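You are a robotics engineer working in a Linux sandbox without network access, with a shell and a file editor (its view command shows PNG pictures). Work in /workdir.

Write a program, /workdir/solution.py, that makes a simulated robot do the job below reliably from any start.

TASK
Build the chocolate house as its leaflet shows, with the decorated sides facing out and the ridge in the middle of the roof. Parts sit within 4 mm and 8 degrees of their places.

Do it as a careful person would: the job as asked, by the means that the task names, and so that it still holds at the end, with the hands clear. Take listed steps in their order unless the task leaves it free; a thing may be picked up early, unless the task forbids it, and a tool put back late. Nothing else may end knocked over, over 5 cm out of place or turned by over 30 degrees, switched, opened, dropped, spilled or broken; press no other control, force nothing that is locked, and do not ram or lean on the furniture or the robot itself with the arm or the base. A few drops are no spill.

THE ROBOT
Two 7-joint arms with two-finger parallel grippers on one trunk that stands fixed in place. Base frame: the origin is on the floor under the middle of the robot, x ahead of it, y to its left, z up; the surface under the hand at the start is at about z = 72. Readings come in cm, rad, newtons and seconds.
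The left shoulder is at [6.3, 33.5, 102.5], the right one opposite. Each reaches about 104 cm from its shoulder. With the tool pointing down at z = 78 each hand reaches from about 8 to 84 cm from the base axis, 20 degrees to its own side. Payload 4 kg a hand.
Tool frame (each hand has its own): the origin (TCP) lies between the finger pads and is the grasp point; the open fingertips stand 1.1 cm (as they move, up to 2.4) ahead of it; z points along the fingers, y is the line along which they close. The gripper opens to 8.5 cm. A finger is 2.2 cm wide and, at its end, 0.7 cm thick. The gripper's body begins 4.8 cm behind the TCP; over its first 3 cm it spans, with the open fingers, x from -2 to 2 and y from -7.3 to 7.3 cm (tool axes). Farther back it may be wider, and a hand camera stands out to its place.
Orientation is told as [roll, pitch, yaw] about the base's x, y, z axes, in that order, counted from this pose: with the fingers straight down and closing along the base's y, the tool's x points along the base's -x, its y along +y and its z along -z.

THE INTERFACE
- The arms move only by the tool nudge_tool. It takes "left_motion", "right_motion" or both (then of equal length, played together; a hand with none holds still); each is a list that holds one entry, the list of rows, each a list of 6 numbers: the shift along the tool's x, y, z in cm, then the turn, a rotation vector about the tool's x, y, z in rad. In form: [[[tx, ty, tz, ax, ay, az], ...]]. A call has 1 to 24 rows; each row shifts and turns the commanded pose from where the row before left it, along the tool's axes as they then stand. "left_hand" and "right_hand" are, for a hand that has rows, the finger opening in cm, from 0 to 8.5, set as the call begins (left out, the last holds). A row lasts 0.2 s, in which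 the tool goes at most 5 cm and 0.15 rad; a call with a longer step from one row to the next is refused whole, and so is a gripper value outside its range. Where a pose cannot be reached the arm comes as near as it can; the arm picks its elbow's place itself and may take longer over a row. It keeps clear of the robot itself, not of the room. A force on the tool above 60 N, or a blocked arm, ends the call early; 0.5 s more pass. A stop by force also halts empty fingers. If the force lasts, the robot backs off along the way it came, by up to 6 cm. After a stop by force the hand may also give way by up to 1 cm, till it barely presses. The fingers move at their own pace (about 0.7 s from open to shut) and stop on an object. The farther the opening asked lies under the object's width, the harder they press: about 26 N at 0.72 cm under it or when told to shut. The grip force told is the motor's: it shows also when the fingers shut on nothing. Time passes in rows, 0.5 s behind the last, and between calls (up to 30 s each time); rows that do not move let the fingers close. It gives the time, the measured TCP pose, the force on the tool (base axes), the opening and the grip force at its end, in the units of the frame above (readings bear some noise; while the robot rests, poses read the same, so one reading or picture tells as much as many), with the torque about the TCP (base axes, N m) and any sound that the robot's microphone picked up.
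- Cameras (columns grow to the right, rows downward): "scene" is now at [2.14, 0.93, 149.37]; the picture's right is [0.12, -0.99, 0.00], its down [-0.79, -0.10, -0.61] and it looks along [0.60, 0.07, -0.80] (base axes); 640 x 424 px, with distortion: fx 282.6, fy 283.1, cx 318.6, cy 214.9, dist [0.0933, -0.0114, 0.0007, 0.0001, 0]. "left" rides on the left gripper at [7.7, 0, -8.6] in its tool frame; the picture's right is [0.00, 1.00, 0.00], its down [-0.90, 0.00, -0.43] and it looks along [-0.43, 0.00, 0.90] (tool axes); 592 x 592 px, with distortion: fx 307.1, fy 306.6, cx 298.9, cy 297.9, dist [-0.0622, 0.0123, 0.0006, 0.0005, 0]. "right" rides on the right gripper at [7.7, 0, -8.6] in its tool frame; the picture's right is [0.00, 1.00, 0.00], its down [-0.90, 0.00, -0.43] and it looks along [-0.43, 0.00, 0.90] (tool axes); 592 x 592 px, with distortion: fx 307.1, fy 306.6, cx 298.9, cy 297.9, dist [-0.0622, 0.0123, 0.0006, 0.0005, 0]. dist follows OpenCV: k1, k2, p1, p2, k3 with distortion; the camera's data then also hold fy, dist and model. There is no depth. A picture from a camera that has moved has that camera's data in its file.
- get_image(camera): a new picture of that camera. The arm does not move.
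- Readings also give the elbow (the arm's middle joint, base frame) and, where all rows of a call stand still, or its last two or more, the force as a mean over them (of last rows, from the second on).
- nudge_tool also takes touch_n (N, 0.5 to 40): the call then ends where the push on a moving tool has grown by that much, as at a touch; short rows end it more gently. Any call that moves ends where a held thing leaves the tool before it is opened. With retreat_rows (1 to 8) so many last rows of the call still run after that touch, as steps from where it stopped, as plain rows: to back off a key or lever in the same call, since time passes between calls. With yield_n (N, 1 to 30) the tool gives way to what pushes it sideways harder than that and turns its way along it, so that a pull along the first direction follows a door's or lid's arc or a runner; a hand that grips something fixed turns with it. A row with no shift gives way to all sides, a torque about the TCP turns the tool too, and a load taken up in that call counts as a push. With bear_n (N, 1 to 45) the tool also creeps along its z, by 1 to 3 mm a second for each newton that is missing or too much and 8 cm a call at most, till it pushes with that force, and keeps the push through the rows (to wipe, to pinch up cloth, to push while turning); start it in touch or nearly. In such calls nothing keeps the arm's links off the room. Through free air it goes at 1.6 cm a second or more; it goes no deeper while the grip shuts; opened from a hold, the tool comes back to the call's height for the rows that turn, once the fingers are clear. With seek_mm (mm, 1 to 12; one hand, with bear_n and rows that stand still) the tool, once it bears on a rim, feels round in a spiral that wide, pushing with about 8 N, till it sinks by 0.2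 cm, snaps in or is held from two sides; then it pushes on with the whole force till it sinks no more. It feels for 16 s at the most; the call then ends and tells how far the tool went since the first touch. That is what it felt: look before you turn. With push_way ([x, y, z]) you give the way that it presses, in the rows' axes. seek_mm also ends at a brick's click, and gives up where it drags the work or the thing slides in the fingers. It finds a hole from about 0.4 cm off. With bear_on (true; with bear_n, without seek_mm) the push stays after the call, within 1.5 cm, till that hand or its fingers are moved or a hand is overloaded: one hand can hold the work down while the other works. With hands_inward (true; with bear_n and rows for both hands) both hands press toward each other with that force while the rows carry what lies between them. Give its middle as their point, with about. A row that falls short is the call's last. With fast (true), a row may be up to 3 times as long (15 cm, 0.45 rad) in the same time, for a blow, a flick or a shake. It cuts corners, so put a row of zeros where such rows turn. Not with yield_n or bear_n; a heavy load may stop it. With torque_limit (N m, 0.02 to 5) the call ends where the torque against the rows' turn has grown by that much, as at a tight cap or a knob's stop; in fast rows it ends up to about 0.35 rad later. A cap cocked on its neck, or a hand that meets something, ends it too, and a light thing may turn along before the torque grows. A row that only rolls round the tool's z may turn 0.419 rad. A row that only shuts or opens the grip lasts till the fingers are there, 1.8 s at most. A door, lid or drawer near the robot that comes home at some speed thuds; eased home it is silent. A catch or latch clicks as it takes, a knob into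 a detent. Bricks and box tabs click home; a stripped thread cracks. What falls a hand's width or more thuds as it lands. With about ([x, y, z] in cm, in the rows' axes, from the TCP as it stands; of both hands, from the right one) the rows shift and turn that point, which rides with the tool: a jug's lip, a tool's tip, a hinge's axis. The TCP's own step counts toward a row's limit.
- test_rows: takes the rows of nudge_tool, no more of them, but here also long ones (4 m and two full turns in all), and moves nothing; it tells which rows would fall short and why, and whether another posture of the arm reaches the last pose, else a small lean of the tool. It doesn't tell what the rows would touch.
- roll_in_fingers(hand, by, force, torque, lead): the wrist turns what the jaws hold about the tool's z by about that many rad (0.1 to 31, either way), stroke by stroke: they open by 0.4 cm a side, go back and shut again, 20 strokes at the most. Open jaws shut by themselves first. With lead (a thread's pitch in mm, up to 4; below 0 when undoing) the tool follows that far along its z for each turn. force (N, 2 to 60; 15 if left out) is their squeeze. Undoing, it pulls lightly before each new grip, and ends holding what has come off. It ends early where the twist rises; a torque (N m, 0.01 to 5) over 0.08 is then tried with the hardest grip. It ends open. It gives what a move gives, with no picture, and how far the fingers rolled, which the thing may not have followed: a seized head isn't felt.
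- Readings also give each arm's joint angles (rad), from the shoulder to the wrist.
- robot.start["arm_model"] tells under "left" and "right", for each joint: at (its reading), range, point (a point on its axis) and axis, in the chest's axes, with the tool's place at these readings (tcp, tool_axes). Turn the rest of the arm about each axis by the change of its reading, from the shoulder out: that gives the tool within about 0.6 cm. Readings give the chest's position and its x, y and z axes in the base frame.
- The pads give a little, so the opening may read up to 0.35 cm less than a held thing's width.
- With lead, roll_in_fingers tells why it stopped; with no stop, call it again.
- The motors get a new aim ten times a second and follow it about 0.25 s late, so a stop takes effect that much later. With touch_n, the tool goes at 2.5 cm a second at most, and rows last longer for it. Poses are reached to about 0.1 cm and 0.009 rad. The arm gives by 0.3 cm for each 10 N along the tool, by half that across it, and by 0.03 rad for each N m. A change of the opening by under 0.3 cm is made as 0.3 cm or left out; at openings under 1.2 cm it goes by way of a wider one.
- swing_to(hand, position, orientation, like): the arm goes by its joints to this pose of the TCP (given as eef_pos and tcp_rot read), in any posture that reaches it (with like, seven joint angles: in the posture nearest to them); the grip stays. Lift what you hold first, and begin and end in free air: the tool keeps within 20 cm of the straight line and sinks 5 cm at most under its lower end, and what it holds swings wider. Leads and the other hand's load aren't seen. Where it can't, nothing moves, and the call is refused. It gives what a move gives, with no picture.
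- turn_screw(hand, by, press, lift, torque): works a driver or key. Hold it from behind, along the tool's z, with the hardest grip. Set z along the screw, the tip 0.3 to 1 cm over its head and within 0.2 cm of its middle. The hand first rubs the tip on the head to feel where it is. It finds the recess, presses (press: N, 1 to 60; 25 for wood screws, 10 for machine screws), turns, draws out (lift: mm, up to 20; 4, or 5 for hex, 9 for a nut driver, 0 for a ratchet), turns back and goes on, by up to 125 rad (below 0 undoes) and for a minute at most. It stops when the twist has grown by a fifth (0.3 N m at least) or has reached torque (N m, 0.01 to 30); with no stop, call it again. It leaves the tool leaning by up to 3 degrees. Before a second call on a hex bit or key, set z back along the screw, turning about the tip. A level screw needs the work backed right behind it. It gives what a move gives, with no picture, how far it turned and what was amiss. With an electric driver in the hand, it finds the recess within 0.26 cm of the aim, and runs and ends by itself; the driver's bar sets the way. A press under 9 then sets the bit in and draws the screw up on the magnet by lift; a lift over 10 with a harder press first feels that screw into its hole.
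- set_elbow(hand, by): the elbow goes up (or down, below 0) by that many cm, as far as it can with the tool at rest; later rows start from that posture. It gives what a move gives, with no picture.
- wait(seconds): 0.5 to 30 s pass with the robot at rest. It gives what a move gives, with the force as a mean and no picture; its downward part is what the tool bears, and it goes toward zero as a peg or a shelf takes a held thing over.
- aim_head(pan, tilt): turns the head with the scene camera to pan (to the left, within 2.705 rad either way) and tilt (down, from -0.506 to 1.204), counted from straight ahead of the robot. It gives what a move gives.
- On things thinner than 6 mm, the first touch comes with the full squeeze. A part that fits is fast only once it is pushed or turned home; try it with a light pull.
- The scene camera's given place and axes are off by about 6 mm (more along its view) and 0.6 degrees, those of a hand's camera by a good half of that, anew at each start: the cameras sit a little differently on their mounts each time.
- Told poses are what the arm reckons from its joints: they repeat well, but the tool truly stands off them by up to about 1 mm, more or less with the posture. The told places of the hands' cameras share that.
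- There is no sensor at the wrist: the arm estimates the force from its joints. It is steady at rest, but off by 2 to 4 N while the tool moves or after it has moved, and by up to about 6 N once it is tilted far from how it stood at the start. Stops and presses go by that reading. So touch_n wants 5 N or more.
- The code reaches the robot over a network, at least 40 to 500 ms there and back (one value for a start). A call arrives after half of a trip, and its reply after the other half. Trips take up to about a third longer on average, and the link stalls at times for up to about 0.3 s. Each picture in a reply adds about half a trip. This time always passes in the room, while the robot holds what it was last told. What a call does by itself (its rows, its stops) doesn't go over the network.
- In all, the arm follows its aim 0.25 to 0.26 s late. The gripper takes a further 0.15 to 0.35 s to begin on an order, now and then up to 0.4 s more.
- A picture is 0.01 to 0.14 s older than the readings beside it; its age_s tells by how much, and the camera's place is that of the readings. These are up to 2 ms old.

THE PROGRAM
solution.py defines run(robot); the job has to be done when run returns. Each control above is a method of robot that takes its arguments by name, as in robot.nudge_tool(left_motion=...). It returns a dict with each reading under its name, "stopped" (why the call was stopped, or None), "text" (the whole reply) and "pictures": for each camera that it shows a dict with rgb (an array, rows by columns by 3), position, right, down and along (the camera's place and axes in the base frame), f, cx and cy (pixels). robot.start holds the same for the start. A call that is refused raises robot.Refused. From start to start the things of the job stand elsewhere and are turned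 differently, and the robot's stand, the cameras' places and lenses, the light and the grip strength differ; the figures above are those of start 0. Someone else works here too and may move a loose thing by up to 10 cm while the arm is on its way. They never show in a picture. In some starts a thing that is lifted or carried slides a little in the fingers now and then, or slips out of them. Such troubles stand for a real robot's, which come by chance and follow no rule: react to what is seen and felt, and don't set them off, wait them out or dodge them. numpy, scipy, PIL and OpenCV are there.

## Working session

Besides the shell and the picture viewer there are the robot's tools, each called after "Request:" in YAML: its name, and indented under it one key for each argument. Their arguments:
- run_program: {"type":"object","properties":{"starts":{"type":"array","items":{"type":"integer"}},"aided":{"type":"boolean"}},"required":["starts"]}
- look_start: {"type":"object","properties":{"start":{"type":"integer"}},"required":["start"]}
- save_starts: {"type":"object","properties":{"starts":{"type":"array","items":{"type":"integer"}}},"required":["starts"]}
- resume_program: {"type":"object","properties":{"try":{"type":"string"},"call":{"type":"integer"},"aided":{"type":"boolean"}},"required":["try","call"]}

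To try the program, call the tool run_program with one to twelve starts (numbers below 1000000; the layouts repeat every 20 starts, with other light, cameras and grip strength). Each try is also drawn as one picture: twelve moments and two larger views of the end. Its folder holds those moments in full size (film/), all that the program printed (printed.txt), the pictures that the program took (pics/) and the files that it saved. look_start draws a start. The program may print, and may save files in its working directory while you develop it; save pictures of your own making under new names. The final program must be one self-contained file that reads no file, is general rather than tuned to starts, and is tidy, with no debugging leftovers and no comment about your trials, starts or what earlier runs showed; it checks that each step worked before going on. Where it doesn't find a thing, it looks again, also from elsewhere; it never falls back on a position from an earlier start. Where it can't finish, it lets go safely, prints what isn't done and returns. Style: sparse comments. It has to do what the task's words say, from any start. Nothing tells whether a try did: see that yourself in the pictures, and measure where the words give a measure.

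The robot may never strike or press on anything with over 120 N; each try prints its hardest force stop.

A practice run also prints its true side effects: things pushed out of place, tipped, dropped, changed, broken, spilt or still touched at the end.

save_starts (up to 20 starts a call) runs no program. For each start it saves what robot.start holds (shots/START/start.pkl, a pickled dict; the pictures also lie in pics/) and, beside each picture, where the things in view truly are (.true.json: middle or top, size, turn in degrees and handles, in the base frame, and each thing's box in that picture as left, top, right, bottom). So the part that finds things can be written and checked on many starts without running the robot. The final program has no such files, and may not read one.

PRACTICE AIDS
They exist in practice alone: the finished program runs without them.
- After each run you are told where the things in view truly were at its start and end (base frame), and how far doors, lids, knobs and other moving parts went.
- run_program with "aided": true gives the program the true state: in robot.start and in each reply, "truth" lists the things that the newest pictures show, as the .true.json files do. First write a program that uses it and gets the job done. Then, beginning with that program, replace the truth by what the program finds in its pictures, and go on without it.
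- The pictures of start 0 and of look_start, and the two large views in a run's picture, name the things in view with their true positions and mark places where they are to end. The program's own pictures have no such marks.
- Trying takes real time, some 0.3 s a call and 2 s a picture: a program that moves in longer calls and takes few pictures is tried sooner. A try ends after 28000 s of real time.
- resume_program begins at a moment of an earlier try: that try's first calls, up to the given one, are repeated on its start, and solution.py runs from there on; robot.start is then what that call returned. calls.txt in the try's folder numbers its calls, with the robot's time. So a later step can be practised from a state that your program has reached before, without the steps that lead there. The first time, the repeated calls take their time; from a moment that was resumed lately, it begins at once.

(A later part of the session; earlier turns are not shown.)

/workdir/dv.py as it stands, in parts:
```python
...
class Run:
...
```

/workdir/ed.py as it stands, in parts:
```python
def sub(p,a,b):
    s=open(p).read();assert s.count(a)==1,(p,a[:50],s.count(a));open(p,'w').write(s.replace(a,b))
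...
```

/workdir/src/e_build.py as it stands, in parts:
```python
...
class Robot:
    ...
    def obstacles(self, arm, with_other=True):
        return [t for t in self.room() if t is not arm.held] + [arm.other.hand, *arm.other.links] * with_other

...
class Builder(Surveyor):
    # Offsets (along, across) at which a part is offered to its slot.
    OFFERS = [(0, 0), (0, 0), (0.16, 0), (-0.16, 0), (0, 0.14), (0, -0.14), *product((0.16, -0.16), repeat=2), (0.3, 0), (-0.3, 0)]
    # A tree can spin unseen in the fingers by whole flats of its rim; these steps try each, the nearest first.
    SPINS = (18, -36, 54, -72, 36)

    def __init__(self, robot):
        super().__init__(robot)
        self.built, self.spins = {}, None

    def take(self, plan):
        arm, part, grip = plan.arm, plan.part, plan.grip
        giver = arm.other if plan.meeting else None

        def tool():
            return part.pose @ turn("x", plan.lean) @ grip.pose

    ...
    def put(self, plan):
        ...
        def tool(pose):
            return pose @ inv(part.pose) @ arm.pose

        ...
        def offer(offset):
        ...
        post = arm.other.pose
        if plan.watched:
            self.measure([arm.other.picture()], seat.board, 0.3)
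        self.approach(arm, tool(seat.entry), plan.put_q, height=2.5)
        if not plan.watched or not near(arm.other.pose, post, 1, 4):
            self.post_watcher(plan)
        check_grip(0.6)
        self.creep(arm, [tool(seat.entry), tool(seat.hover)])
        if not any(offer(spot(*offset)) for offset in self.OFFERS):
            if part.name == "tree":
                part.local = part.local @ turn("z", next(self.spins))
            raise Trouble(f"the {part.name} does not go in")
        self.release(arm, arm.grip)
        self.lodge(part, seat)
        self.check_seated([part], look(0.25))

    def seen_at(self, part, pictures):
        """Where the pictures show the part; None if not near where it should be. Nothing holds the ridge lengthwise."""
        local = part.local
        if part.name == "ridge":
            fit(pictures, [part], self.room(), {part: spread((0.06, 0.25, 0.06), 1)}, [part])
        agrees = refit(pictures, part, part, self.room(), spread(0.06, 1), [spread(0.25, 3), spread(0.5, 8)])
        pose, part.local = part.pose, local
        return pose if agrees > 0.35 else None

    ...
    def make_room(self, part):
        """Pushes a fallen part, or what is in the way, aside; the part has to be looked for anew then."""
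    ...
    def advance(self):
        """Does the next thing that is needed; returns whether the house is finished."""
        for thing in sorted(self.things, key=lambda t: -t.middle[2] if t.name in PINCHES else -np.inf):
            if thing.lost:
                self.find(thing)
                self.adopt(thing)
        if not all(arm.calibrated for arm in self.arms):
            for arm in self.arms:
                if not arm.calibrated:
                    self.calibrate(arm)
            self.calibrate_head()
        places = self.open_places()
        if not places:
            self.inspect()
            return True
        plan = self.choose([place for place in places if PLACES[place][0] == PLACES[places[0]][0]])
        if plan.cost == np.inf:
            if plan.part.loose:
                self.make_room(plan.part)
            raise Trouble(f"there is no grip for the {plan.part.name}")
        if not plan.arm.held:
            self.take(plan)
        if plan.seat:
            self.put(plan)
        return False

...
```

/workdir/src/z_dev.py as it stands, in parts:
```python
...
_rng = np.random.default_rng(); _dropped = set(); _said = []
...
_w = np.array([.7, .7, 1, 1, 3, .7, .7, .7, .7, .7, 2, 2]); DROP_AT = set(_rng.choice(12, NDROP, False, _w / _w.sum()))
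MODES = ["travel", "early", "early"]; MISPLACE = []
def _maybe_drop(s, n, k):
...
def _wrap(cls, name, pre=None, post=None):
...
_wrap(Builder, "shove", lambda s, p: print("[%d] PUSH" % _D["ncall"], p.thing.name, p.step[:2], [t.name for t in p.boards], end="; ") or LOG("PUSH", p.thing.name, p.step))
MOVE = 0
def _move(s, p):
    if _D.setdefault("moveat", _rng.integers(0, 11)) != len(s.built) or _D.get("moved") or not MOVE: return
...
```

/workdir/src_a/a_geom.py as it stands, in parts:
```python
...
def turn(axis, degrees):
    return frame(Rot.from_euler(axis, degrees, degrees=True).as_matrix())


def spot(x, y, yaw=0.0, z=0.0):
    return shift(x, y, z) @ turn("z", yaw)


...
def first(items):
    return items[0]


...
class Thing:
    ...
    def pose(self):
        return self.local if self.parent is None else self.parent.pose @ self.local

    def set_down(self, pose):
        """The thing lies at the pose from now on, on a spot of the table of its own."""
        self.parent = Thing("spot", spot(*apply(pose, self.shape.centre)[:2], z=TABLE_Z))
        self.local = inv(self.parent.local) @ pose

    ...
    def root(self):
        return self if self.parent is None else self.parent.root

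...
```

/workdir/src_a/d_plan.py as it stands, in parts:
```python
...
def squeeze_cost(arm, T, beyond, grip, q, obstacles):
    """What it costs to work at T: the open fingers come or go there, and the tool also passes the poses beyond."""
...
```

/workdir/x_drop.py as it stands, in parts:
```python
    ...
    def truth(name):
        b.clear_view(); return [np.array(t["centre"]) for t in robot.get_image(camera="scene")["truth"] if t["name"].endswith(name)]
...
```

```bash
cd /workdir && grep -n -A16 '^def tree\|"tree"' src/a_geom.py | head -120; grep -n "SYMMETRY" src/*.py | head
```

```text
235:    "tree": Shape([(DARK, [(x * r, y * r, z) for x, y in product((-1, 1), repeat=2)
236-                           for r, z in ((0.45, -TAB), (0.6, -0.6), (0.6, 0.8))]),
237-                   lathe(GREEN, [(1.8, 0.7), (1.8, 1.55), (1.25, 2.6)], 20),
238-                   lathe(GREEN, [(1.45, 2.6), (1.45, 3.4), (0.8, 4.55)]),
239-                   lathe(GREEN, [(1.05, 4.55), (1.05, 5.12), (0.1, 6.5)])], 0.3),
240-    "fence": Shape([sheet(CREAM, mirrored([(3.1, SHOULDER), (3.1, 0.84)])), tab(CREAM, 4.0),
241-                    box(CREAM, (-2.6, 2.6), (-0.2, 0.2), (1.55, 1.9))]
242-                   + [sheet(CREAM, [(x + u, z) for u, z in mirrored([(0.45, 0.84), (0.45, 2.5)]) + [(0, 3.0)]])
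243-                      for x in (-2.6, -1.3, 0, 1.3, 2.6)]),
244-    "leaflet": Shape([(PAPER, [(x, y, z) for x in (-21, 21) for y, z in ((-9.65, 0), (5.4, 26.5), (9.65, 0))])], 1.0),
245-}
246-STOCK = {
247-    "wall holder": [("wall", 0, -10.5), ("wall", 0, -3.5), ("gable", 0, 3.5), ("gable", 0, 10.5)],
248-    "roof holder": [("roof slab", 0, 4.5), ("roof slab", 0, 11), ("door", 4.8, -1.4), ("fence", -3.2, -1.4),
249:                    ("fence", -3.2, -6.6), ("tree", 5.2, -8.5), ("tree", -2.5, -12.2)],
250-}
251-TAB_LENGTH = {"wall": 5.4, "gable": 6.0, "roof slab": 12.0, "door": 2.0, "fence": 4.0}
252:SYMMETRY = {"tree": (0, 90, 180, 270), "fence": (0, 180), "ridge": (0, 180)}
253-
254-# The steps of the leaflet, with the places of the parts on the base.
255-ON_ROOF = shift(0, -EAVE, APEX - EAVE) @ turn("x", -45) @ shift(0, -0.3, TAB)
256-STEPS = [
257-    ("wall", [spot(4.2, HOUSE_Y, 90), spot(-4.2, HOUSE_Y, -90)]),
258-    ("gable", [spot(0, 6.7, 180), spot(0, -2.7)]),
259-    ("door", [spot(0, -3.85)]),
260-    ("roof slab", [spot(0, HOUSE_Y, yaw) @ ON_ROOF for yaw in (90, -90)]),
261-    ("ridge", [spot(0, HOUSE_Y, 0, APEX + 0.6 * np.sqrt(2) - 1.5)]),
262:    ("tree", [spot(8.2, -2.6), spot(-8.2, -2.6)]),
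263-    ("fence", [spot(5.2, -6.9), spot(-5.2, -6.9)]),
264-]
265-PLACES = [(name, T) for name, poses in STEPS for T in poses]
266-
267-
268-def flipped(name, axis):
269-    """A half turn of a part that keeps its middle plane and the middle of its outline."""
270-    middle = shift(z=SHAPES[name].centre[2])
271-    return middle @ turn(axis, 180) @ inv(middle)
272-
273-
274-def propped(degrees):
275-    """A slab turned up from the roof by so much, with its lower edge still in the gables' hooks."""
276-    return shift(0, 0.3, 0.6 * np.sin(np.radians(degrees)) - TAB) @ turn("x", degrees) @ shift(0, -0.3, TAB)
277-
278-
src/a_geom.py:252:SYMMETRY = {"tree": (0, 90, 180, 270), "fence": (0, 180), "ridge": (0, 180)}
src/d_plan.py:144:            for S in (T @ turn("z", a) for a in SYMMETRY.get(name, [0])) for lean in (leans if name in TAB_LENGTH else [0])]
src/d_plan.py:154:                found += [Seat(holder, spot(x, y, a), spot(x, y, a), cost=4.0) for a in SYMMETRY.get(part.name, (0, 180))]
src/e_build.py:228:        if part.name not in SYMMETRY and not faces_right(pictures, part, self.room()):
```

```bash
cd /workdir && sed -n 1255,1400p runs/050_start2077/log.txt | grep -v " fit#" | cut -c1-250
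```

```text
[411 1028s] FOUND tree [59.03 37.36 73.54] [ 0.74 -0.54  0.4 ] [ 0.64  0.75 -0.18] TRUE off [-0.07 -0.04  0.04] yaw -58.0/118 tilt 100/100
[411 1028s] CHOOSE#1034 2.4s
[411 1028s] TAKE#1035 tree left cost 5.3 lean 0  at [57.22 35.22 74.05] grip [1.85 0.29 2.28] [-0.86 -0.14 -0.5 ] [-0.16  0.99  0.  ] q [-0.41  1.22 -0.06  1.   -0.47  1.48 -0.27] -> [-0.36  1.18 -0.49  1.84 -1.1   0.67  2.75]
[411 1028s]   travel#1036 left [59.36 39.71 86.  ] q [-0.43  1.11 -0.06  0.88 -0.47  1.7  -0.36]
[412 1041s]     nudge l 2 [58.65 29.52 89.74] d [-3.49  0.27 -0.  ] err [-0.04  0.05  0.  ] 0.2 q [0.3  0.93 0.06 1.01 0.33 1.59 0.73] w 8.51 F [-0.7, -0.9, -1.4] 
[413 1045s]     nudge l 15 [55.94 39.29 86.03] d [-2.77  9.78 -3.74] err [ 0.06 -0.01  0.03] 0.5 q [-0.36  1.02  0.16  1.07 -0.6   1.67 -0.21] w 4.93 F [-0.9, -2.0, 1.8] 
[414 1047s]     nudge l 7 [59.27 39.66 85.96] d [ 3.42  0.42 -0.03] err [-0.09 -0.05 -0.04] 0.3 q [-0.35  1.1   0.15  0.9  -0.62  1.74 -0.28] w 4.93 F [-0.3, 1.2, 2.0] 
[414 1047s]   travel#1037 right [41.44 -0.81 90.55] q [ 1.18  0.36  0.53  2.36 -2.61  0.29 -0.62]
[415 1054s]     nudge r 24 [45.09  0.53 94.28] d [  7.95  48.45 -10.49] err [ 0.01 -0.02  0.03] 0.3 q [ 0.74  0.31  0.12  2.29 -2.64  0.31 -0.24] w 8.51 F [1.6, -4.2, 1.9] 
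[416 1056s]     nudge r 2 [41.45 -0.77 90.62] d [-3.64 -1.34 -3.71] err [-0.    0.04  0.05] 0.1 q [ 1.04  0.34  0.35  2.36 -2.85  0.26 -0.37] w 8.51 F [1.0, -3.1, -0.2] 
[416 1056s]   watch 8.4s True [32.7  -8.15 92.22]
[416 1056s] POSTED True
[417 1056s] LEANING 0.00 tree TRUE off [-0.07 -0.06 -0.01] yaw -58.0/118 tilt 100/100
[418 1057s]     nudge l 2 [59.35 39.67 81.94] d [ 0.04  0.01 -4.  ] err [ 0.04 -0.   -0.  ] 0.0 q [-0.36  1.15  0.14  0.91 -0.62  1.68 -0.25] w 4.93 F [-2.0, -0.1, 3.2] 
[419 1059s]     nudge l 8 [59.3  39.69 77.98] d [ 0.    0.02 -3.99] err [-0.05  0.    0.03] 0.3 q [-0.36  1.22  0.14  0.91 -0.61  1.63 -0.21] w 4.93 F [-1.5, -0.9, 0.9] 
[421 1062s]     nudge l 9 [58.44 37.36 75.42] d [-0.85 -2.31 -2.56] err [-0.01 -0.02  0.  ] 0.1 q [-0.33  1.22  0.13  1.   -0.62  1.53 -0.18] w 4.93 F [-0.4, -1.7, 3.2] 
[422 1064s]     nudge l 4 [58.44 37.38 75.43] d [0. 0. 0.] err [0.   0.02 0.01] 0.1 q [-0.33  1.22  0.13  1.   -0.62  1.54 -0.19] w 3.52 F [-0.8, -1.6, 2.7] 
[423 1065s]     nudge l 3 [58.4  37.34 76.89] d [0.  0.  1.5] err [-0.04 -0.04 -0.04] 0.0 q [-0.33  1.19  0.13  1.01 -0.62  1.55 -0.2 ] w 3.52 F [0.1, -0.1, -1.1] 
[423 1065s] PUT#1046 tree base [-8.2 -2.6  0. ] q [-0.36  1.18 -0.49  1.84 -1.1   0.67  2.75] FACE 0.60
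[424 1065s]   travel#1051 left [52.15 10.32 79.94] q [-0.37  1.07 -0.43  1.77 -1.01  0.81  2.59]
[425 1069s]     nudge l 4 [54.88 37.1  81.91] d [-3.49 -0.26  5.  ] err [-0.03  0.02  0.02] 0.1 q [-0.33  1.04  0.15  1.19 -0.61  1.54 -0.15] w 3.52 F [0.8, -0.1, 0.7] 
[426 1074s]     nudge l 22 [52.28 10.31 79.94] d [ -2.73 -26.78  -1.97] err [ 0.13 -0.01  0.  ] 0.4 q [-0.57  1.22 -0.79  1.76 -0.56  0.58  2.25] w 3.52 F [1.4, -1.8, 2.4] 
[428 1074s]  REFIT 0.84 tree  [ 0.11 -0.07 -0.05] [-0.6 -0.6 -0. ] TRUE off [-0.06 -0.   -0.07] yaw -103.0/80 tilt 1/0
[428 1074s]  HOLD#1058  [ 0.11 -0.07 -0.05] [-0.6 -0.6 -0. ] TRUE off [-0.06 -0.   -0.07] yaw -103.0/80 tilt 1/0
[429 1080s]     nudge l 12 [49.29  7.69 76.98] d [-3.02 -2.61 -2.96] err [ 0.03 -0.01 -0.  ] 0.3 q [-0.57  1.32 -0.83  1.85 -0.61  0.43  2.35] w 3.52 F [0.6, -0.7, 0.6] 
[431 1080s]  REFIT 0.73 tree  [-0.02 -0.    0.02] [0.3 0.2 0. ] TRUE off [-0.03 -0.11 -0.03] yaw -103.0/81 tilt 1/1
[431 1080s]  HOLD#1068  [-0.02 -0.    0.02] [0.3 0.2 0. ] TRUE off [-0.03 -0.11 -0.03] yaw -103.0/81 tilt 1/1
[432 1084s]     nudge l 1 [49.3   7.69 76.99] d [ 0.01 -0.02  0.04] err [ 0.    0.02 -0.03] 0.3 q [-0.57  1.31 -0.83  1.85 -0.61  0.43  2.35] w 3.52 F [-0.4, -0.6, 1.7] 
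[433 1086s]     nudge l 7 [49.3   7.66 76.46] d [-0.   -0.02 -1.22] err [ 0.   -0.01  0.69] 0.3 q [-0.57  1.33 -0.83  1.85 -0.61  0.42  2.35] w 3.52 F [0.0, -1.5, 3.3] stopped in row 7 (left hand): the force on the tool changed by as much as was aske
[434 1087s]     nudge l 2 [49.34  7.7  76.96] d [0.   0.03 0.53] err [ 0.04  0.01 -0.03] 0.4 q [-0.56  1.31 -0.82  1.84 -0.6   0.44  2.34] w 3.52 F [-1.6, -2.8, 2.0] 
[436 1087s]  REFIT 0.69 tree  [-0.02  0.02  0.01] [ 0.2 -0.1  0. ] TRUE off [-0.01 -0.01 -0.09] yaw -103.0/81 tilt 0/0
[436 1087s]  HOLD#1082  [-0.02  0.02  0.01] [ 0.2 -0.1  0. ] TRUE off [-0.01 -0.01 -0.09] yaw -103.0/81 tilt 0/0
[437 1091s]     nudge l 1 [49.29  7.67 77.07] d [-0.03 -0.    0.06] err [-0.02 -0.03  0.05] 0.5 q [-0.58  1.32 -0.83  1.85 -0.61  0.43  2.35] w 3.52 F [-0.2, -2.7, 1.8] 
[438 1093s]     nudge l 7 [49.31  7.7  76.44] d [ 0.02  0.03 -1.3 ] err [-0.    0.    0.67] 0.4 q [-0.58  1.33 -0.83  1.84 -0.6   0.42  2.35] w 3.52 F [-0.2, -2.7, 2.8] stopped in row 7 (left hand): the force on the tool changed by as much as was ask
[439 1094s]     nudge l 2 [49.23  7.69 77.13] d [-0.02 -0.03  0.63] err [-0.06  0.02  0.06] 0.8 q [-0.57  1.31 -0.83  1.85 -0.6   0.44  2.33] w 3.52 F [-1.2, -0.9, 0.6] 
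[441 1094s]  REFIT 0.71 tree  [-0.02  0.01 -0.01] [-0.   0.1 -0. ] TRUE off [-0.03 -0.1  -0.03] yaw -103.0/81 tilt 0/0
[441 1094s]  HOLD#1096  [-0.02  0.01 -0.01] [-0.   0.1 -0. ] TRUE off [-0.03 -0.1  -0.03] yaw -103.0/81 tilt 0/0
[442 1099s]     nudge l 1 [49.34  7.81 76.97] d [ 0.1   0.16 -0.1 ] err [ 0.01 -0.04 -0.06] 0.3 q [-0.57  1.32 -0.83  1.84 -0.59  0.45  2.34] w 3.52 F [-0.9, -1.9, 1.4] 
[443 1101s]     nudge l 6 [49.33  7.72 76.44] d [-0.01  0.04 -1.19] err [-0.   -0.13  0.66] 0.6 q [-0.58  1.34 -0.83  1.84 -0.59  0.42  2.35] w 3.52 F [0.4, -2.3, 0.9] stopped in row 6 (left hand): the force on the tool changed by as much as was aske
[444 1102s]     nudge l 2 [49.37  7.9  76.94] d [0.01 0.09 0.53] err [ 0.03  0.09 -0.03] 0.3 q [-0.57  1.31 -0.83  1.84 -0.59  0.44  2.33] w 3.52 F [-0.9, 0.3, -1.0] 
[446 1102s]  REFIT 0.77 tree  [0.03 0.01 0.02] [ 0.  -0.1  0. ] TRUE off [ 0.   -0.12 -0.09] yaw -103.0/81 tilt 0/0
[446 1102s]  HOLD#1110  [0.03 0.01 0.02] [ 0.  -0.1  0. ] TRUE off [ 0.   -0.12 -0.09] yaw -103.0/81 tilt 0/0
[447 1106s]     nudge l 1 [49.23  7.56 77.07] d [-0.07 -0.35  0.11] err [-0.07  0.01  0.02] 0.2 q [-0.57  1.31 -0.83  1.85 -0.59  0.43  2.33] w 3.52 F [-0.8, 0.3, 0.4] 
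[449 1106s]  REFIT 0.76 tree  [-0.02 -0.04 -0.04] [-0.   0.3 -0. ] TRUE off [-0.   -0.01 -0.06] yaw -103.0/81 tilt 0/1
[449 1106s]  HOLD#1124  [-0.02 -0.04 -0.04] [-0.   0.3 -0. ] TRUE off [-0.   -0.01 -0.06] yaw -103.0/81 tilt 0/1
[450 1110s]     nudge l 1 [49.38  7.59 76.99] d [ 0.05 -0.04 -0.06] err [ 0.1   0.07 -0.02] 0.4 q [-0.56  1.31 -0.82  1.84 -0.59  0.44  2.32] w 3.52 F [-0.6, -0.2, 0.9] 
[451 1112s]     nudge l 7 [49.34  7.62 76.45] d [-0.1  -0.07 -1.23] err [0.06 0.1  0.69] 0.2 q [-0.56  1.32 -0.83  1.84 -0.58  0.43  2.33] w 3.52 F [0.2, 0.5, 3.4] stopped in row 6 (left hand): the force on the tool changed by as much as was asked; t
[452 1113s]     nudge l 2 [49.27  7.49 76.99] d [ 0.04 -0.03  0.54] err [-0.11 -0.1   0.  ] 0.4 q [-0.56  1.31 -0.83  1.85 -0.59  0.43  2.32] w 3.52 F [-0.9, -2.4, 0.1] 
[454 1113s]  REFIT 0.72 tree  [0.02 0.01 0.03] [ 0.  -0.4  0. ] TRUE off [-0.06 -0.03 -0.05] yaw -103.0/81 tilt 0/0
[454 1113s]  HOLD#1138  [0.02 0.01 0.03] [ 0.  -0.4  0. ] TRUE off [-0.06 -0.03 -0.05] yaw -103.0/81 tilt 0/0
[455 1117s]     nudge l 1 [49.29  7.74 77.  ] d [-0.12  0.2   0.02] err [ 0.14  0.05 -0.01] 0.6 q [-0.57  1.32 -0.83  1.84 -0.59  0.45  2.32] w 3.52 F [-2.3, -1.9, 1.0] 
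[456 1119s]     nudge l 7 [49.18  7.7  76.59] d [-0.14 -0.05 -1.24] err [0.03 0.01 0.83] 0.1 q [-0.58  1.33 -0.83  1.84 -0.58  0.43  2.33] w 3.52 F [-0.7, -1.5, 2.3] stopped in row 5 (left hand): the force on the tool changed by as much as was asked;
[457 1120s]     nudge l 1 [49.27  7.7  76.99] d [0.11 0.04 0.41] err [-0.02 -0.04 -0.01] 0.1 q [-0.57  1.32 -0.83  1.84 -0.58  0.45  2.31] w 3.52 F [-1.1, -1.7, 2.0] 
```

```bash
cd /workdir && cat > g80.py <<'E'
from dv import *
R=Run('/workdir/runs/050_start2077')
for i in sorted(R.truth):
    if i>len(R.files)-95:
        t=[x for x in R.truth[i] if 'tree' in x['name'] or 'base' in x['name']]
        print(i,[(x['name'][-4:],x['centre'],x['yaw'],x['tilt']) for x in t])
E
OMP_NUM_THREADS=1 python3 g80.py | awk 'NR%3==0' | cut -c1-220
```

```text
102 [('base', [50.7, -2.7, 72.8], -99.0, 0), ('tree', [35.7, 22.4, 76.4], -109.0, 0), ('tree', [34.7, 30.9, 76.4], -109.0, 0)]
105 [('base', [50.7, -2.7, 72.8], -99.0, 0), ('tree', [35.7, 22.4, 76.4], -109.0, 0), ('tree', [34.7, 30.9, 76.4], -109.0, 0)]
108 [('base', [50.7, -2.7, 72.8], -99.0, 0), ('tree', [35.7, 22.4, 76.4], -109.0, 0), ('tree', [34.7, 30.9, 76.4], -109.0, 0)]
111 [('base', [50.7, -2.7, 72.8], -99.0, 0), ('tree', [35.7, 22.4, 76.4], -109.0, 0), ('tree', [34.7, 30.9, 76.4], -109.0, 0)]
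114 [('base', [50.7, -2.7, 72.8], -99.0, 0), ('tree', [35.7, 22.4, 76.4], -109.0, 0), ('tree', [34.7, 30.9, 76.4], -109.0, 0)]
117 [('base', [50.7, -2.7, 72.8], -99.0, 0), ('tree', [35.7, 22.4, 76.4], -109.0, 0), ('tree', [34.7, 30.9, 76.4], -109.0, 0)]
120 [('base', [50.7, -2.7, 72.8], -99.0, 0), ('tree', [35.7, 22.4, 76.4], -109.0, 0), ('tree', [34.7, 30.9, 76.4], -109.0, 0)]
123 [('base', [50.7, -2.7, 72.8], -99.0, 0), ('tree', [35.7, 22.4, 76.4], -109.0, 0), ('tree', [34.7, 30.9, 76.4], -109.0, 0)]
126 [('base', [50.7, -2.7, 72.8], -99.0, 0), ('tree', [35.7, 22.4, 76.4], -109.0, 0), ('tree', [34.7, 30.9, 76.4], -109.0, 0)]
129 [('base', [50.7, -2.7, 72.8], -99.0, 0), ('tree', [35.7, 22.4, 76.4], -109.0, 0), ('tree', [34.7, 30.9, 76.4], -109.0, 0)]
132 [('base', [50.7, -2.7, 72.8], -99.0, 0), ('tree', [35.7, 22.4, 76.4], -109.0, 0), ('tree', [56.1, 42.1, 73.5], 88.0, 100)]
135 [('base', [50.7, -2.7, 72.8], -99.0, 0), ('tree', [35.7, 22.4, 76.4], -109.0, 0), ('tree', [56.1, 42.1, 73.5], 88.0, 100)]
138 [('base', [50.7, -2.7, 72.8], -99.0, 0), ('tree', [35.7, 22.4, 76.4], -109.0, 0), ('tree', [59.1, 37.4, 73.5], -58.0, 100)]
141 [('base', [50.7, -2.7, 72.8], -99.0, 0), ('tree', [35.7, 22.4, 76.4], -109.0, 0), ('tree', [59.1, 37.4, 73.5], -58.0, 100)]
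144 [('base', [50.7, -2.7, 72.8], -99.0, 0), ('tree', [35.7, 22.4, 76.4], -109.0, 0), ('tree', [59.1, 37.4, 75.0], -59.0, 100)]
147 [('base', [50.7, -2.7, 72.8], -99.0, 0), ('tree', [35.7, 22.4, 76.4], -109.0, 0), ('tree', [49.4, 5.9, 77.7], -103.0, 1)]
150 [('base', [50.7, -2.7, 72.8], -99.0, 0), ('tree', [35.7, 22.4, 76.4], -109.0, 0), ('tree', [49.4, 5.8, 77.7], -103.0, 0)]
153 [('base', [50.7, -2.7, 72.8], -99.0, 0), ('tree', [35.7, 22.4, 76.4], -109.0, 0), ('tree', [49.4, 6.1, 77.7], -103.0, 0)]
156 [('base', [50.7, -2.7, 72.8], -99.0, 0), ('tree', [35.7, 22.4, 76.4], -109.0, 0), ('tree', [49.3, 5.7, 77.8], -103.0, 0)]
159 [('base', [50.7, -2.7, 72.8], -99.0, 0), ('tree', [35.7, 22.4, 76.4], -109.0, 0), ('tree', [49.4, 5.9, 77.7], -103.0, 1)]
162 [('base', [50.7, -2.7, 72.8], -99.0, 0), ('tree', [35.7, 22.4, 76.4], -109.0, 0), ('tree', [49.7, 5.8, 77.7], -103.0, 0)]
165 [('base', [50.7, -2.7, 72.8], -99.0, 0), ('tree', [35.7, 22.4, 76.4], -109.0, 0), ('tree', [49.2, 6.1, 77.7], -104.0, 0)]
168 [('base', [50.7, -2.7, 72.8], -99.0, 0), ('tree', [35.7, 22.4, 76.4], -109.0, 0), ('tree', [49.6, 6.0, 77.7], -103.0, 0)]
171 [('base', [50.7, -2.7, 72.8], -99.0, 0), ('tree', [35.7, 22.4, 76.4], -109.0, 0), ('tree', [49.2, 5.7, 77.8], -103.0, 1)]
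174 [('base', [50.7, -2.7, 72.8], -99.0, 0), ('tree', [35.7, 22.4, 76.4], -109.0, 0), ('tree', [49.2, 5.7, 77.8], -103.0, 1)]
177 [('base', [50.7, -2.7, 72.8], -99.0, 0), ('tree', [35.7, 22.4, 76.4], -109.0, 0), ('tree', [49.5, 5.6, 77.6], -103.0, 1)]
180 [('base', [50.7, -2.7, 72.8], -99.0, 0), ('tree', [35.7, 22.4, 76.4], -109.0, 0), ('tree', [49.4, 6.1, 77.8], -103.0, 0)]
183 [('base', [50.7, -2.7, 72.8], -99.0, 0), ('tree', [35.7, 22.4, 76.4], -109.0, 0), ('tree', [49.3, 5.4, 77.8], -103.0, 0)]
186 [('base', [50.7, -2.7, 72.8], -99.0, 0), ('tree', [35.7, 22.4, 76.4], -109.0, 0), ('tree', [49.4, 5.5, 77.7], -103.0, 1)]
189 [('base', [50.7, -2.7, 72.8], -99.0, 0), ('tree', [35.7, 22.4, 76.4], -109.0, 0), ('tree', [49.4, 5.5, 77.7], -103.0, 1)]
192 [('base', [50.7, -2.7, 72.8], -99.0, 0), ('tree', [35.7, 22.4, 76.4], -109.0, 0), ('tree', [49.4, 5.5, 77.7], -103.0, 1)]
```

```bash
cd /workdir && cat ed.py && cat > e1.py <<'E'
from ed import *
sub(e,'''    # A tree can spin unseen in the fingers by whole flats of its rim; these steps try each, the nearest first.
    SPINS = (18, -36, 54, -72, 36)
''','''    # A tree can spin unseen in the fingers. The spins step through the flats of its rim, the twists lie between them.
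    SPINS, TWISTS = (18, -36, 54, -72, 36), (3.6, -3.6, 7.2, -7.2)
''')
sub(e,'''        if not any(offer(spot(*offset)) for offset in self.OFFERS):
            if part.name == "tree":
                part.local = part.local @ turn("z", next(self.spins))
            raise''','''        twists = [(0, 0, degrees) for degrees in self.TWISTS * (part.name == "tree") if squeeze_cost(
            arm, tool(seat.pose @ turn("z", degrees)), [], arm.grip, arm.joints, self.obstacles(arm)) < np.inf]
        if not any(offer(spot(*offset)) for offset in self.OFFERS[:2] + twists + self.OFFERS[2:]):
            self.guess_spin(part)
            raise''')
sub(e,'''    def seen_at(self, part, pictures):''','''    def guess_spin(self, part):
        """Takes a held tree to lie on other flats of its rim than was thought."""
        if part.name == "tree" and part.root.name == "hand":
            part.local = part.local @ turn("z", next(self.spins))

    def seen_at(self, part, pictures):''')
sub(e,'''                self.make_room(plan.part)
            raise''','''                self.make_room(plan.part)
            self.guess_spin(plan.part)
            raise''')
sub(z,'''MODES = ["travel", "early", "early"]''','''TREES = 1
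if TREES: DROP_AT = {8, 9}
MODES = ["travel"] if TREES else ["travel", "early", "early"]''')
sub(z,'''MOVE = 0
''','''def _spin(c, r, dt, s, part, *a):
    if TREES and part.name == "tree" and part.pose[2, 2] < .9:
        a = _rng.uniform(-10, 10); part.set_down(part.pose @ turn("z", a)); print("SPUN %.0f" % a, end="; ")
_wrap(Builder, "settle", None, _spin)
MOVE = 0
''')
E
python3 e1.py && grep -n "def spot" -A3 src/a_geom.py && ./mk.sh && cat src/c_arm.py | sed -n 60,143p
```

```text
def sub(p,a,b):
    s=open(p).read();assert s.count(a)==1,(p,a[:50],s.count(a));open(p,'w').write(s.replace(a,b))
def between_(p,a,b,new):
    s=open(p).read();i=s.index(a);j=s.index(b,i);open(p,'w').write(s[:i]+new+s[j:])
g='src/a_geom.py';v='src/b_vision.py';c='src/c_arm.py';d='src/d_plan.py';e='src/e_build.py';z='src/z_dev.py'
51:def spot(x, y, yaw=0.0, z=0.0):
52-    return shift(x, y, z) @ turn("z", yaw)
53-
54-
2304 solution.py
        free = np.array([0] * 6 + [10.0 if like is None else 0])
        for k in range(40 if like is None else 20):
            T, M = self.forward(q)
            error = np.c_[(poses - T)[:, :3, 3] / 30,
                          Rot.from_matrix(poses[:, :3, :3] @ T[:, :3, :3].transpose(0, 2, 1)).as_rotvec()]
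            moving = M @ self.screws @ undone(M)
            Jt = np.concatenate([(moving @ T[:, None, :, 3:])[..., :3, 0] / 30, moving[..., [2, 0, 1], [1, 2, 0]]], 2)
            J = Jt.transpose(0, 2, 1)
            ease = (np.array([0.1, 0.05, 0.5, 0.05, 0.1, 0.1, 0.02]) * (self.EASY - q)
                    + np.maximum(0, low + 0.5 - q) - np.maximum(0, q - high + 0.5)) * (like is None and 3 < k < 32)
            step = ease + (Jt @ np.linalg.solve(J @ Jt + 2e-3 * np.eye(6), error[..., None] - J @ ease[..., None]))[..., 0]
            if like is not None and abs(error).max() < 1e-4:
                break
            q = np.clip(q + step * np.minimum(1, 0.5 / (abs(step).max(1, keepdims=True) + 1e-9)), low - free, high + free)
            q[:, 6] = (q[:, 6] + np.pi) % (2 * np.pi) - np.pi
        margin = np.minimum(q - low - (0, 0, 0, 0.2, 0, 0, 0), high - q)
        return q, np.where(norm(error, axis=1) < 0.004, margin.min(1), -1.0)

    def bodies(self, poses, q, opening=None, load=None):
        """The arm's shapes with their poses; load is a carried shape with its pose in the tool's frame."""
        poses, M = np.reshape(poses, (-1, 4, 4)), self.forward(np.reshape(q, (-1, 7)))[1]
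        bodies = [(self.hand.shape if opening is None else gripper(opening), poses)]
        if load:
            bodies.append((load[0], poses @ load[1]))
        return bodies + [(self.links[0].shape, M[:, 2]), (self.links[1].shape, M[:, 4])]

    @property
    def load(self):
        return self.held and (self.held.shape, inv(self.pose) @ self.held.pose)

    def call(self, control, **arguments):
        """Returns whether the motion ran to its end. Fingers that begin to close on a held part may come to rest first."""
        reply = getattr(self.robot, control)(**arguments)
        stopped = reply["stopped"]
        if self.held and reply[f"{self.side}_width"] < self.width - 0.2:
            reply = self.robot.wait(seconds=1)
        for arm in (self, self.other):
            arm.read(reply)
        for arm in (self, self.other):
            if arm.held and arm.width < EMPTY:
                part = arm.let_go()
                part.lost = True
                raise Trouble(f"the {part.name} slipped out of the fingers")
        return not stopped

    def move(self, poses, step=4.0, opening=None, **options):
        """Leads the tool through the poses in rows of at most step cm; returns whether it got there."""
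        rows, at = [], self.pose
        for T in np.reshape(poses, (-1, 4, 4)):
            v = untwist(inv(at) @ T)
            count = int(max(norm(v[:3]) / step, norm(v[3:]) / min(0.14, 0.06 * step))) + 1
            rows += [np.r_[Rot.from_rotvec(-v[3:] * k / count).apply(v[:3]), v[3:]] / count for k in range(count)]
            at = T
        if opening is not None:
            options[f"{self.side}_hand"] = opening
        return all(self.call("nudge_tool", **{f"{self.side}_motion": [np.array(rows[k:k + 24]).tolist()]}, **options)
                   for k in range(0, len(rows), 24))

    def swing(self, T, q):
        try:
            return self.call("swing_to", hand=self.side, position=T[:3, 3].tolist(), like=q.tolist(),
                             orientation=Rot.from_matrix(T[:3, :3] @ DOWN).as_euler("xyz").tolist())
        except self.robot.Refused:
            return False

    def set_fingers(self, opening):
        self.call("nudge_tool", **{f"{self.side}_motion": [[[0.0] * 6] * 4], f"{self.side}_hand": opening})

    def shut(self):
        """Shuts the fingers. What they take may come out of the other hand's grip; that is no slip."""
        held, self.other.held = self.other.held, None
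        self.set_fingers(0.0)
        self.other.held = held

    def let_go(self):
        part, self.held = self.held, None
        part.set_down(part.pose)
        return part

    def both(self):
        return [(t.shape, t.pose) for arm in (self, self.other) for t in (arm.hand, *arm.links)]

    def picture(self):
        return Picture(self.robot.get_image(camera=self.side)["pictures"][self.side], self.mount, self.both())
```

Request:
run_program:
  starts: [2077,2002,2009,2013,2016,2020]
  aided: true

```text
start 2077: the program ran to its end; ended at 1391 s after 562 calls; force stops 0; side effects: none; picture: runs/051_start2077/film.png
truly, at the start (base frame, cm): chocolate house base middle [50.7, -2.8, 72.8], turned -99.0 degrees; chocolate gable middle [63.1, -29.3, 78.0], turned -98.0 degrees; chocolate gable middle [56.1, -28.3, 78.0], turned -98.0 degrees; chocolate wall middle [49.2, -27.3, 75.6], turned -98.0 degrees; chocolate wall middle [42.3, -26.3, 75.6], turned -98.0 degrees; chocolate door middle [42.5, 20.5, 75.3], turned -109.0 degrees; chocolate tree middle [35.7, 22.4, 76.4], turned -109.0 degrees; chocolate tree middle [34.7, 30.9, 76.4], turned -109.0 degrees; chocolate fence middle [45.1, 28.1, 74.7], turned -109.0 degrees; chocolate fence middle [40.2, 29.8, 74.7], turned -109.0 degrees; chocolate roof slab middle [56.0, 20.9, 76.2], turned -109.0 degrees; chocolate roof slab middle [49.9, 23.0, 76.2], turned -109.0 degrees; chocolate ridge middle [34.1, 0.4, 74.2], turned 3.0 degrees; wall holder middle [52.7, -27.8, 72.8], turned -98.0 degrees; roof holder middle [45.4, 24.6, 72.8], turned -109.0 degrees; chocolate house leaflet middle [76.4, 21.9, 85.3], turned -81.0 degrees
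truly, at the end (base frame, cm): chocolate house base middle [50.7, -2.7, 72.8], turned -99.0 degrees; chocolate gable middle [57.3, -3.8, 78.0], turned 81.0 degrees; chocolate gable middle [48.0, -2.3, 78.0], turned -99.0 degrees; chocolate wall middle [52.0, -7.2, 75.6], turned -9.0 degrees; chocolate door middle [46.9, -2.1, 75.3], turned -99.0 degrees; chocolate tree middle [46.8, -10.4, 76.4], turned 170.0 degrees; chocolate tree middle [49.5, 5.8, 76.4], turned 81.0 degrees; chocolate fence middle [44.7, 3.5, 74.7], turned -99.0 degrees; chocolate fence middle [43.0, -6.8, 74.7], turned 80.0 degrees; chocolate roof slab middle [53.2, -0.5, 80.7], turned 171.0 degrees; chocolate roof slab middle [52.3, -5.6, 80.7], turned -9.0 degrees; chocolate ridge middle [52.7, -3.1, 84.8], turned 81.0 degrees; wide stock bag middle [42.0, 56.0, 75.9]; roof holder middle [45.4, 24.5, 72.8], turned -109.0 degrees; green tea sachet middle [40.6, 71.9, 72.3], turned 111.0 degrees; wall holder middle [52.7, -27.8, 72.8], turned -98.0 degrees
[185] slid roof slab [-0.02 -0.02  0.72] [-0.  -0.9 -0. ]
[260] DROP travel tree; SPUN 3; [285] take: the left hand touched something
REVIEW lost tree; SPUN 1; .SPUN -3; .SPUN 3; [392] DROP travel tree; SPUN 6; DEV built 12 calls 562 pics 204 sim 1391s real 1855s cpu 477s

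start 2002: the program ran to its end; ended at 1162 s after 496 calls; force stops 0; side effects: none; picture: runs/051_start2002/film.png
truly, at the start (base frame, cm): chocolate house base middle [49.0, 3.7, 72.8], turned 108.0 degrees; chocolate gable middle [58.7, -22.2, 78.0], turned -92.0 degrees; chocolate gable middle [51.7, -22.0, 78.0], turned -92.0 degrees; chocolate wall middle [44.7, -21.8, 75.6], turned -92.0 degrees; chocolate wall middle [37.7, -21.6, 75.6], turned -92.0 degrees; chocolate door middle [43.6, 24.1, 75.3], turned -92.0 degrees; chocolate tree middle [36.5, 24.0, 76.4], turned -92.0 degrees; chocolate tree middle [33.0, 31.8, 76.4], turned -92.0 degrees; chocolate fence middle [43.9, 32.1, 74.7], turned -92.0 degrees; chocolate fence middle [38.7, 32.3, 74.7], turned -92.0 degrees; chocolate roof slab middle [56.4, 28.6, 76.2], turned -92.0 degrees; chocolate roof slab middle [49.9, 28.8, 76.2], turned -92.0 degrees; chocolate ridge middle [30.8, -14.6, 74.2], turned 176.0 degrees; roof holder middle [45.2, 28.9, 72.8], turned -92.0 degrees; chocolate house leaflet middle [74.3, 30.3, 85.3], turned -92.0 degrees; wall holder middle [48.2, -21.9, 72.8], turned -92.0 degrees
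truly, at the end (base frame, cm): chocolate house base middle [49.0, 3.6, 72.8], turned 108.0 degrees; chocolate gable middle [51.6, 4.5, 78.0], turned 108.0 degrees; chocolate gable middle [42.7, 1.5, 78.0], turned -72.0 degrees; chocolate wall middle [48.5, -1.0, 75.6], turned 18.0 degrees; chocolate tree middle [54.0, -3.4, 76.4], turned 18.0 degrees; chocolate tree middle [48.9, 12.2, 76.4], turned 108.0 degrees; chocolate fence middle [53.9, 10.7, 74.7], turned 109.0 degrees; chocolate fence middle [57.2, 0.9, 74.7], turned -72.0 degrees; chocolate roof slab middle [48.0, 0.5, 80.7], turned 18.0 degrees; chocolate roof slab middle [46.4, 5.4, 80.7], turned -162.0 degrees; chocolate ridge middle [47.1, 3.0, 84.8], turned 108.0 degrees; wide stock bag middle [42.0, 61.0, 76.0], turned 86.0 degrees; roof holder middle [45.2, 28.9, 72.8], turned -92.0 degrees; wall holder middle [47.5, -21.4, 72.8], turned -92.0 degrees; green tea sachet middle [40.5, 76.9, 72.3], turned 111.0 degrees
[78] slid wall [0.4  0.03 1.34] [ 0. -0. -0.]
[93] leans gable 1.55; [118] leans gable 1.47; [163] slid door [ 0.13  0.   -0.14] [ 0.  -3.2  0. ]
[179] travel: the roof slab slipped out of the fingers
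[287] DROP travel tree; SPUN -5; [335] slid tree [0.03 0.02 0.49] [-0.1  3.7 -0. ]
[363] DROP travel tree; .SPUN 7; DEV built 12 calls 496 pics 179 sim 1162s real 1599s cpu 395s

start 2009: the program ran to its end; ended at 1167 s after 486 calls; force stops 0; side effects: none; picture: runs/051_start2009/film.png
truly, at the start (base frame, cm): chocolate house base middle [46.1, 6.9, 72.8], turned 86.0 degrees; chocolate gable middle [52.3, -14.2, 78.0], turned -62.0 degrees; chocolate gable middle [46.1, -17.5, 78.0], turned -62.0 degrees; chocolate wall middle [39.9, -20.8, 75.6], turned -62.0 degrees; chocolate wall middle [33.7, -24.1, 75.6], turned -62.0 degrees; chocolate door middle [40.6, 27.6, 75.3], turned -85.0 degrees; chocolate tree middle [33.6, 26.5, 76.4], turned -85.0 degrees; chocolate tree middle [29.2, 33.9, 76.4], turned -85.0 degrees; chocolate fence middle [39.9, 35.6, 74.7], turned -85.0 degrees; chocolate fence middle [34.7, 35.1, 74.7], turned -85.0 degrees; chocolate roof slab middle [52.8, 33.6, 76.2], turned -85.0 degrees; chocolate roof slab middle [46.3, 32.9, 76.2], turned -85.0 degrees; chocolate ridge middle [27.8, 6.4, 74.2], turned -31.0 degrees; chocolate house leaflet middle [71.8, 30.0, 85.3], turned -83.0 degrees; roof holder middle [41.6, 32.5, 72.8], turned -85.0 degrees; wall holder middle [43.0, -19.2, 72.8], turned -62.0 degrees
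truly, at the end (base frame, cm): chocolate house base middle [46.1, 6.9, 72.8], turned 86.0 degrees; chocolate gable middle [39.4, 7.4, 78.0], turned -94.0 degrees; chocolate gable middle [48.8, 6.7, 78.0], turned 86.0 degrees; chocolate wall middle [44.4, 11.2, 75.6], turned 176.0 degrees; chocolate wall middle [43.8, 2.9, 75.6], turned -4.0 degrees; chocolate tree middle [49.2, 14.9, 76.4], turned -4.0 degrees; chocolate tree middle [48.1, -1.4, 76.4], turned 178.0 degrees; chocolate fence middle [52.6, 1.3, 74.7], turned -94.0 degrees; chocolate fence middle [53.3, 11.7, 74.7], turned -94.0 degrees; chocolate roof slab middle [43.9, 4.5, 80.7], turned -4.0 degrees; chocolate roof slab middle [44.2, 9.6, 80.7], turned 176.0 degrees; chocolate ridge middle [44.1, 7.0, 84.8], turned 86.0 degrees; wide stock bag middle [37.0, 66.0, 76.0], turned 86.0 degrees; roof holder middle [41.6, 32.5, 72.8], turned -85.0 degrees; wall holder middle [43.0, -19.2, 72.8], turned -62.0 degrees
[128] slid gable [-0.05 -0.    0.83] [-0.  -1.5 -0. ]
[269] DROP travel tree; SPUN -6; [284] PUSH leaflet [2.97 0.39] ['leaflet']; [295] advance: there is no grip for the tree
REVIEW lost tree; SPUN 0; [372] DROP travel tree; SPUN 1; DEV built 12 calls 486 pics 178 sim 1167s real 1552s cpu 387s

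start 2013: the program ran to its end; ended at 1336 s after 438 calls; force stops 0; side effects: none; picture: runs/051_start2013/film.png
truly, at the start (base frame, cm): chocolate house base middle [51.5, -3.1, 72.8], turned -89.0 degrees; chocolate gable middle [67.3, -34.9, 78.0], turned -107.0 degrees; chocolate gable middle [60.6, -32.9, 78.0], turned -107.0 degrees; chocolate wall middle [53.9, -30.9, 75.6], turned -107.0 degrees; chocolate wall middle [47.2, -28.9, 75.6], turned -107.0 degrees; chocolate door middle [49.2, 15.7, 75.3], turned -76.0 degrees; chocolate tree middle [42.4, 13.5, 76.4], turned -76.0 degrees; chocolate tree middle [36.9, 20.1, 76.4], turned -76.0 degrees; chocolate fence middle [47.2, 23.4, 74.7], turned -76.0 degrees; chocolate fence middle [42.2, 22.1, 74.7], turned -76.0 degrees; chocolate roof slab middle [60.3, 23.5, 76.2], turned -76.0 degrees; chocolate roof slab middle [54.0, 21.9, 76.2], turned -76.0 degrees; chocolate ridge middle [38.0, -0.4, 74.2], turned 176.0 degrees; wall holder middle [57.3, -31.9, 72.8], turned -107.0 degrees; roof holder middle [49.4, 20.7, 72.8], turned -76.0 degrees; chocolate house leaflet middle [77.1, 19.8, 85.3], turned -89.0 degrees
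truly, at the end (base frame, cm): chocolate house base middle [51.5, -3.0, 72.8], turned -89.0 degrees; chocolate gable middle [48.8, -3.1, 78.0], turned -89.0 degrees; chocolate gable middle [58.2, -3.0, 78.0], turned 91.0 degrees; chocolate wall middle [53.5, 1.2, 75.6], turned -179.0 degrees; chocolate wall middle [53.6, -7.3, 75.6], turned 1.0 degrees; chocolate door middle [47.6, -3.1, 75.3], turned -89.0 degrees; chocolate tree middle [42.4, 13.6, 76.4], turned 105.0 degrees; chocolate tree middle [49.0, -11.3, 76.4], turned -1.0 degrees; chocolate fence middle [47.2, 23.5, 74.7], turned -76.0 degrees; chocolate fence middle [42.2, 22.2, 74.7], turned -76.0 degrees; chocolate roof slab middle [53.6, -5.6, 80.7], turned 1.0 degrees; chocolate roof slab middle [53.5, -0.4, 80.7], turned -179.0 degrees; chocolate ridge middle [53.5, -3.0, 84.8], turned 91.0 degrees; wide stock bag middle [47.0, 51.0, 76.0], turned 86.0 degrees; green tea sachet middle [45.6, 66.9, 72.3], turned 111.0 degrees; tub lid middle [42.1, 75.5, 77.4], turned 127.0 degrees
[75] slid wall [0.27 0.12 0.83] [0. 1. 0.]
[135] slid gable [-0.23  0.05  2.14] [-0.   1.1 -0.1]
[267] DROP travel tree; SPUN -9; [335] slid tree [-0.18 -0.04  0.58] [ 0.3  0.8 -0. ]
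[360] DROP travel tree; .SPUN 3; [390] slid tree [-0.02  0.02 -0.16] [ 1.6  3.3 -0. ]
[390] put: the tree has slid in the fingers
[394] advance: there is no grip for the tree
..............Not finished: there is no grip for the tree. Not in place: tree, fence, fence.
DEV built 9 calls 438 pics 159 sim 1336s real 1971s cpu 612s

start 2016: the program ran to its end; ended at 1567 s after 669 calls; force stops 0; side effects: none; picture: runs/051_start2016/film.png
truly, at the start (base frame, cm): chocolate house base middle [54.0, -13.7, 72.8], turned 89.0 degrees; chocolate gable middle [65.0, -37.4, 78.0], turned -88.0 degrees; chocolate gable middle [58.0, -37.6, 78.0], turned -88.0 degrees; chocolate wall middle [51.0, -37.9, 75.6], turned -88.0 degrees; chocolate wall middle [44.0, -38.1, 75.6], turned -88.0 degrees; chocolate door middle [46.7, 8.6, 75.3], turned -95.0 degrees; chocolate tree middle [39.6, 8.9, 76.4], turned -95.0 degrees; chocolate tree middle [36.6, 16.9, 76.4], turned -95.0 degrees; chocolate fence middle [47.4, 16.6, 74.7], turned -95.0 degrees; chocolate fence middle [42.2, 17.1, 74.7], turned -95.0 degrees; chocolate roof slab middle [59.7, 12.3, 76.2], turned -95.0 degrees; chocolate roof slab middle [53.3, 12.9, 76.2], turned -95.0 degrees; chocolate ridge middle [38.4, -4.9, 74.2], turned 5.0 degrees; roof holder middle [48.5, 13.3, 72.8], turned -95.0 degrees; wall holder middle [54.5, -37.7, 72.8], turned -88.0 degrees; chocolate house leaflet middle [81.6, 11.9, 85.3], turned -96.0 degrees
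truly, at the end (base frame, cm): chocolate house base middle [54.0, -13.7, 72.8], turned 89.0 degrees; chocolate gable middle [47.3, -13.7, 78.0], turned -91.0 degrees; chocolate gable middle [56.7, -13.8, 78.0], turned 89.0 degrees; chocolate wall middle [52.0, -9.5, 75.6], turned 180.0 degrees; chocolate wall middle [52.0, -17.9, 75.6], turned 0.0 degrees; chocolate door middle [57.8, -13.7, 75.3], turned 90.0 degrees; chocolate tree middle [56.5, -21.9, 76.4], turned 0.0 degrees; chocolate tree middle [56.7, -5.5, 76.4], turned -1.0 degrees; chocolate fence middle [60.9, -19.0, 74.7], turned 90.0 degrees; chocolate fence middle [60.9, -8.6, 74.7], turned 90.0 degrees; chocolate roof slab middle [52.0, -11.1, 80.7], turned 179.0 degrees; chocolate roof slab middle [52.0, -16.3, 80.7], turned -1.0 degrees; chocolate ridge middle [52.1, -13.7, 84.8], turned -91.0 degrees; wide stock bag middle [47.0, 46.0, 76.0], turned 86.0 degrees; tub lid middle [42.0, 70.5, 77.4], turned 127.0 degrees; green tea sachet middle [45.5, 61.9, 72.3], turned 111.0 degrees
[103] slid gable [ 0.12 -0.    1.35] [-0.  -0.3 -0. ]
[131] slid gable [ 0.   -0.01  0.45] [ 0.   0.2 -0. ]
[273] DROP travel tree; SPUN 8; [347] DROP travel tree; .[498] put: the tree does not go in
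DEV built 12 calls 669 pics 267 sim 1567s real 2122s cpu 524s

start 2020: the program ran to its end; ended at 1194 s after 511 calls; force stops 0; side effects: none; picture: runs/051_start2020/film.png
truly, at the start (base frame, cm): chocolate house base middle [65.6, 6.2, 72.8], turned -98.0 degrees; chocolate gable middle [73.9, -19.5, 78.0], turned -97.0 degrees; chocolate gable middle [66.9, -18.6, 78.0], turned -97.0 degrees; chocolate wall middle [59.9, -17.8, 75.6], turned -97.0 degrees; chocolate wall middle [53.0, -17.0, 75.6], turned -97.0 degrees; chocolate door middle [61.0, 29.1, 75.3], turned -67.0 degrees; chocolate tree middle [54.6, 26.0, 76.4], turned -67.0 degrees; chocolate tree middle [48.2, 31.6, 76.4], turned -67.0 degrees; chocolate fence middle [57.9, 36.5, 74.7], turned -67.0 degrees; chocolate fence middle [53.1, 34.4, 74.7], turned -67.0 degrees; chocolate roof slab middle [70.8, 38.5, 76.2], turned -67.0 degrees; chocolate roof slab middle [64.8, 36.0, 76.2], turned -67.0 degrees; chocolate ridge middle [47.8, 6.3, 74.2], turned 14.0 degrees; roof holder middle [60.4, 34.1, 72.8], turned -67.0 degrees; wall holder middle [63.4, -18.2, 72.8], turned -97.0 degrees; chocolate house leaflet middle [90.8, 30.4, 85.3], turned -93.0 degrees
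truly, at the end (base frame, cm): chocolate house base middle [65.6, 6.2, 72.8], turned -97.0 degrees; chocolate gable middle [62.9, 6.6, 78.0], turned -98.0 degrees; chocolate gable middle [72.3, 5.4, 78.0], turned 82.0 degrees; chocolate wall middle [67.0, 1.8, 75.6], turned -8.0 degrees; chocolate door middle [61.8, 6.8, 75.3], turned -98.0 degrees; chocolate tree middle [62.0, -1.6, 76.4], turned -97.0 degrees; chocolate tree middle [64.1, 14.7, 76.4], turned 173.0 degrees; chocolate fence middle [59.5, 12.3, 74.7], turned -97.0 degrees; chocolate fence middle [58.1, 2.0, 74.7], turned -98.0 degrees; chocolate roof slab middle [68.0, 8.5, 80.7], turned 172.0 degrees; chocolate roof slab middle [67.3, 3.4, 80.7], turned -8.0 degrees; chocolate ridge middle [67.5, 6.0, 84.8], turned 82.0 degrees; wide stock bag middle [57.0, 66.0, 76.0], turned 86.0 degrees; roof holder middle [60.3, 34.1, 72.8], turned -67.0 degrees
[278] DROP travel tree; SPUN 9; [396] DROP travel tree; .SPUN 9; DEV built 12 calls 511 pics 197 sim 1194s real 1618s cpu 376s
```

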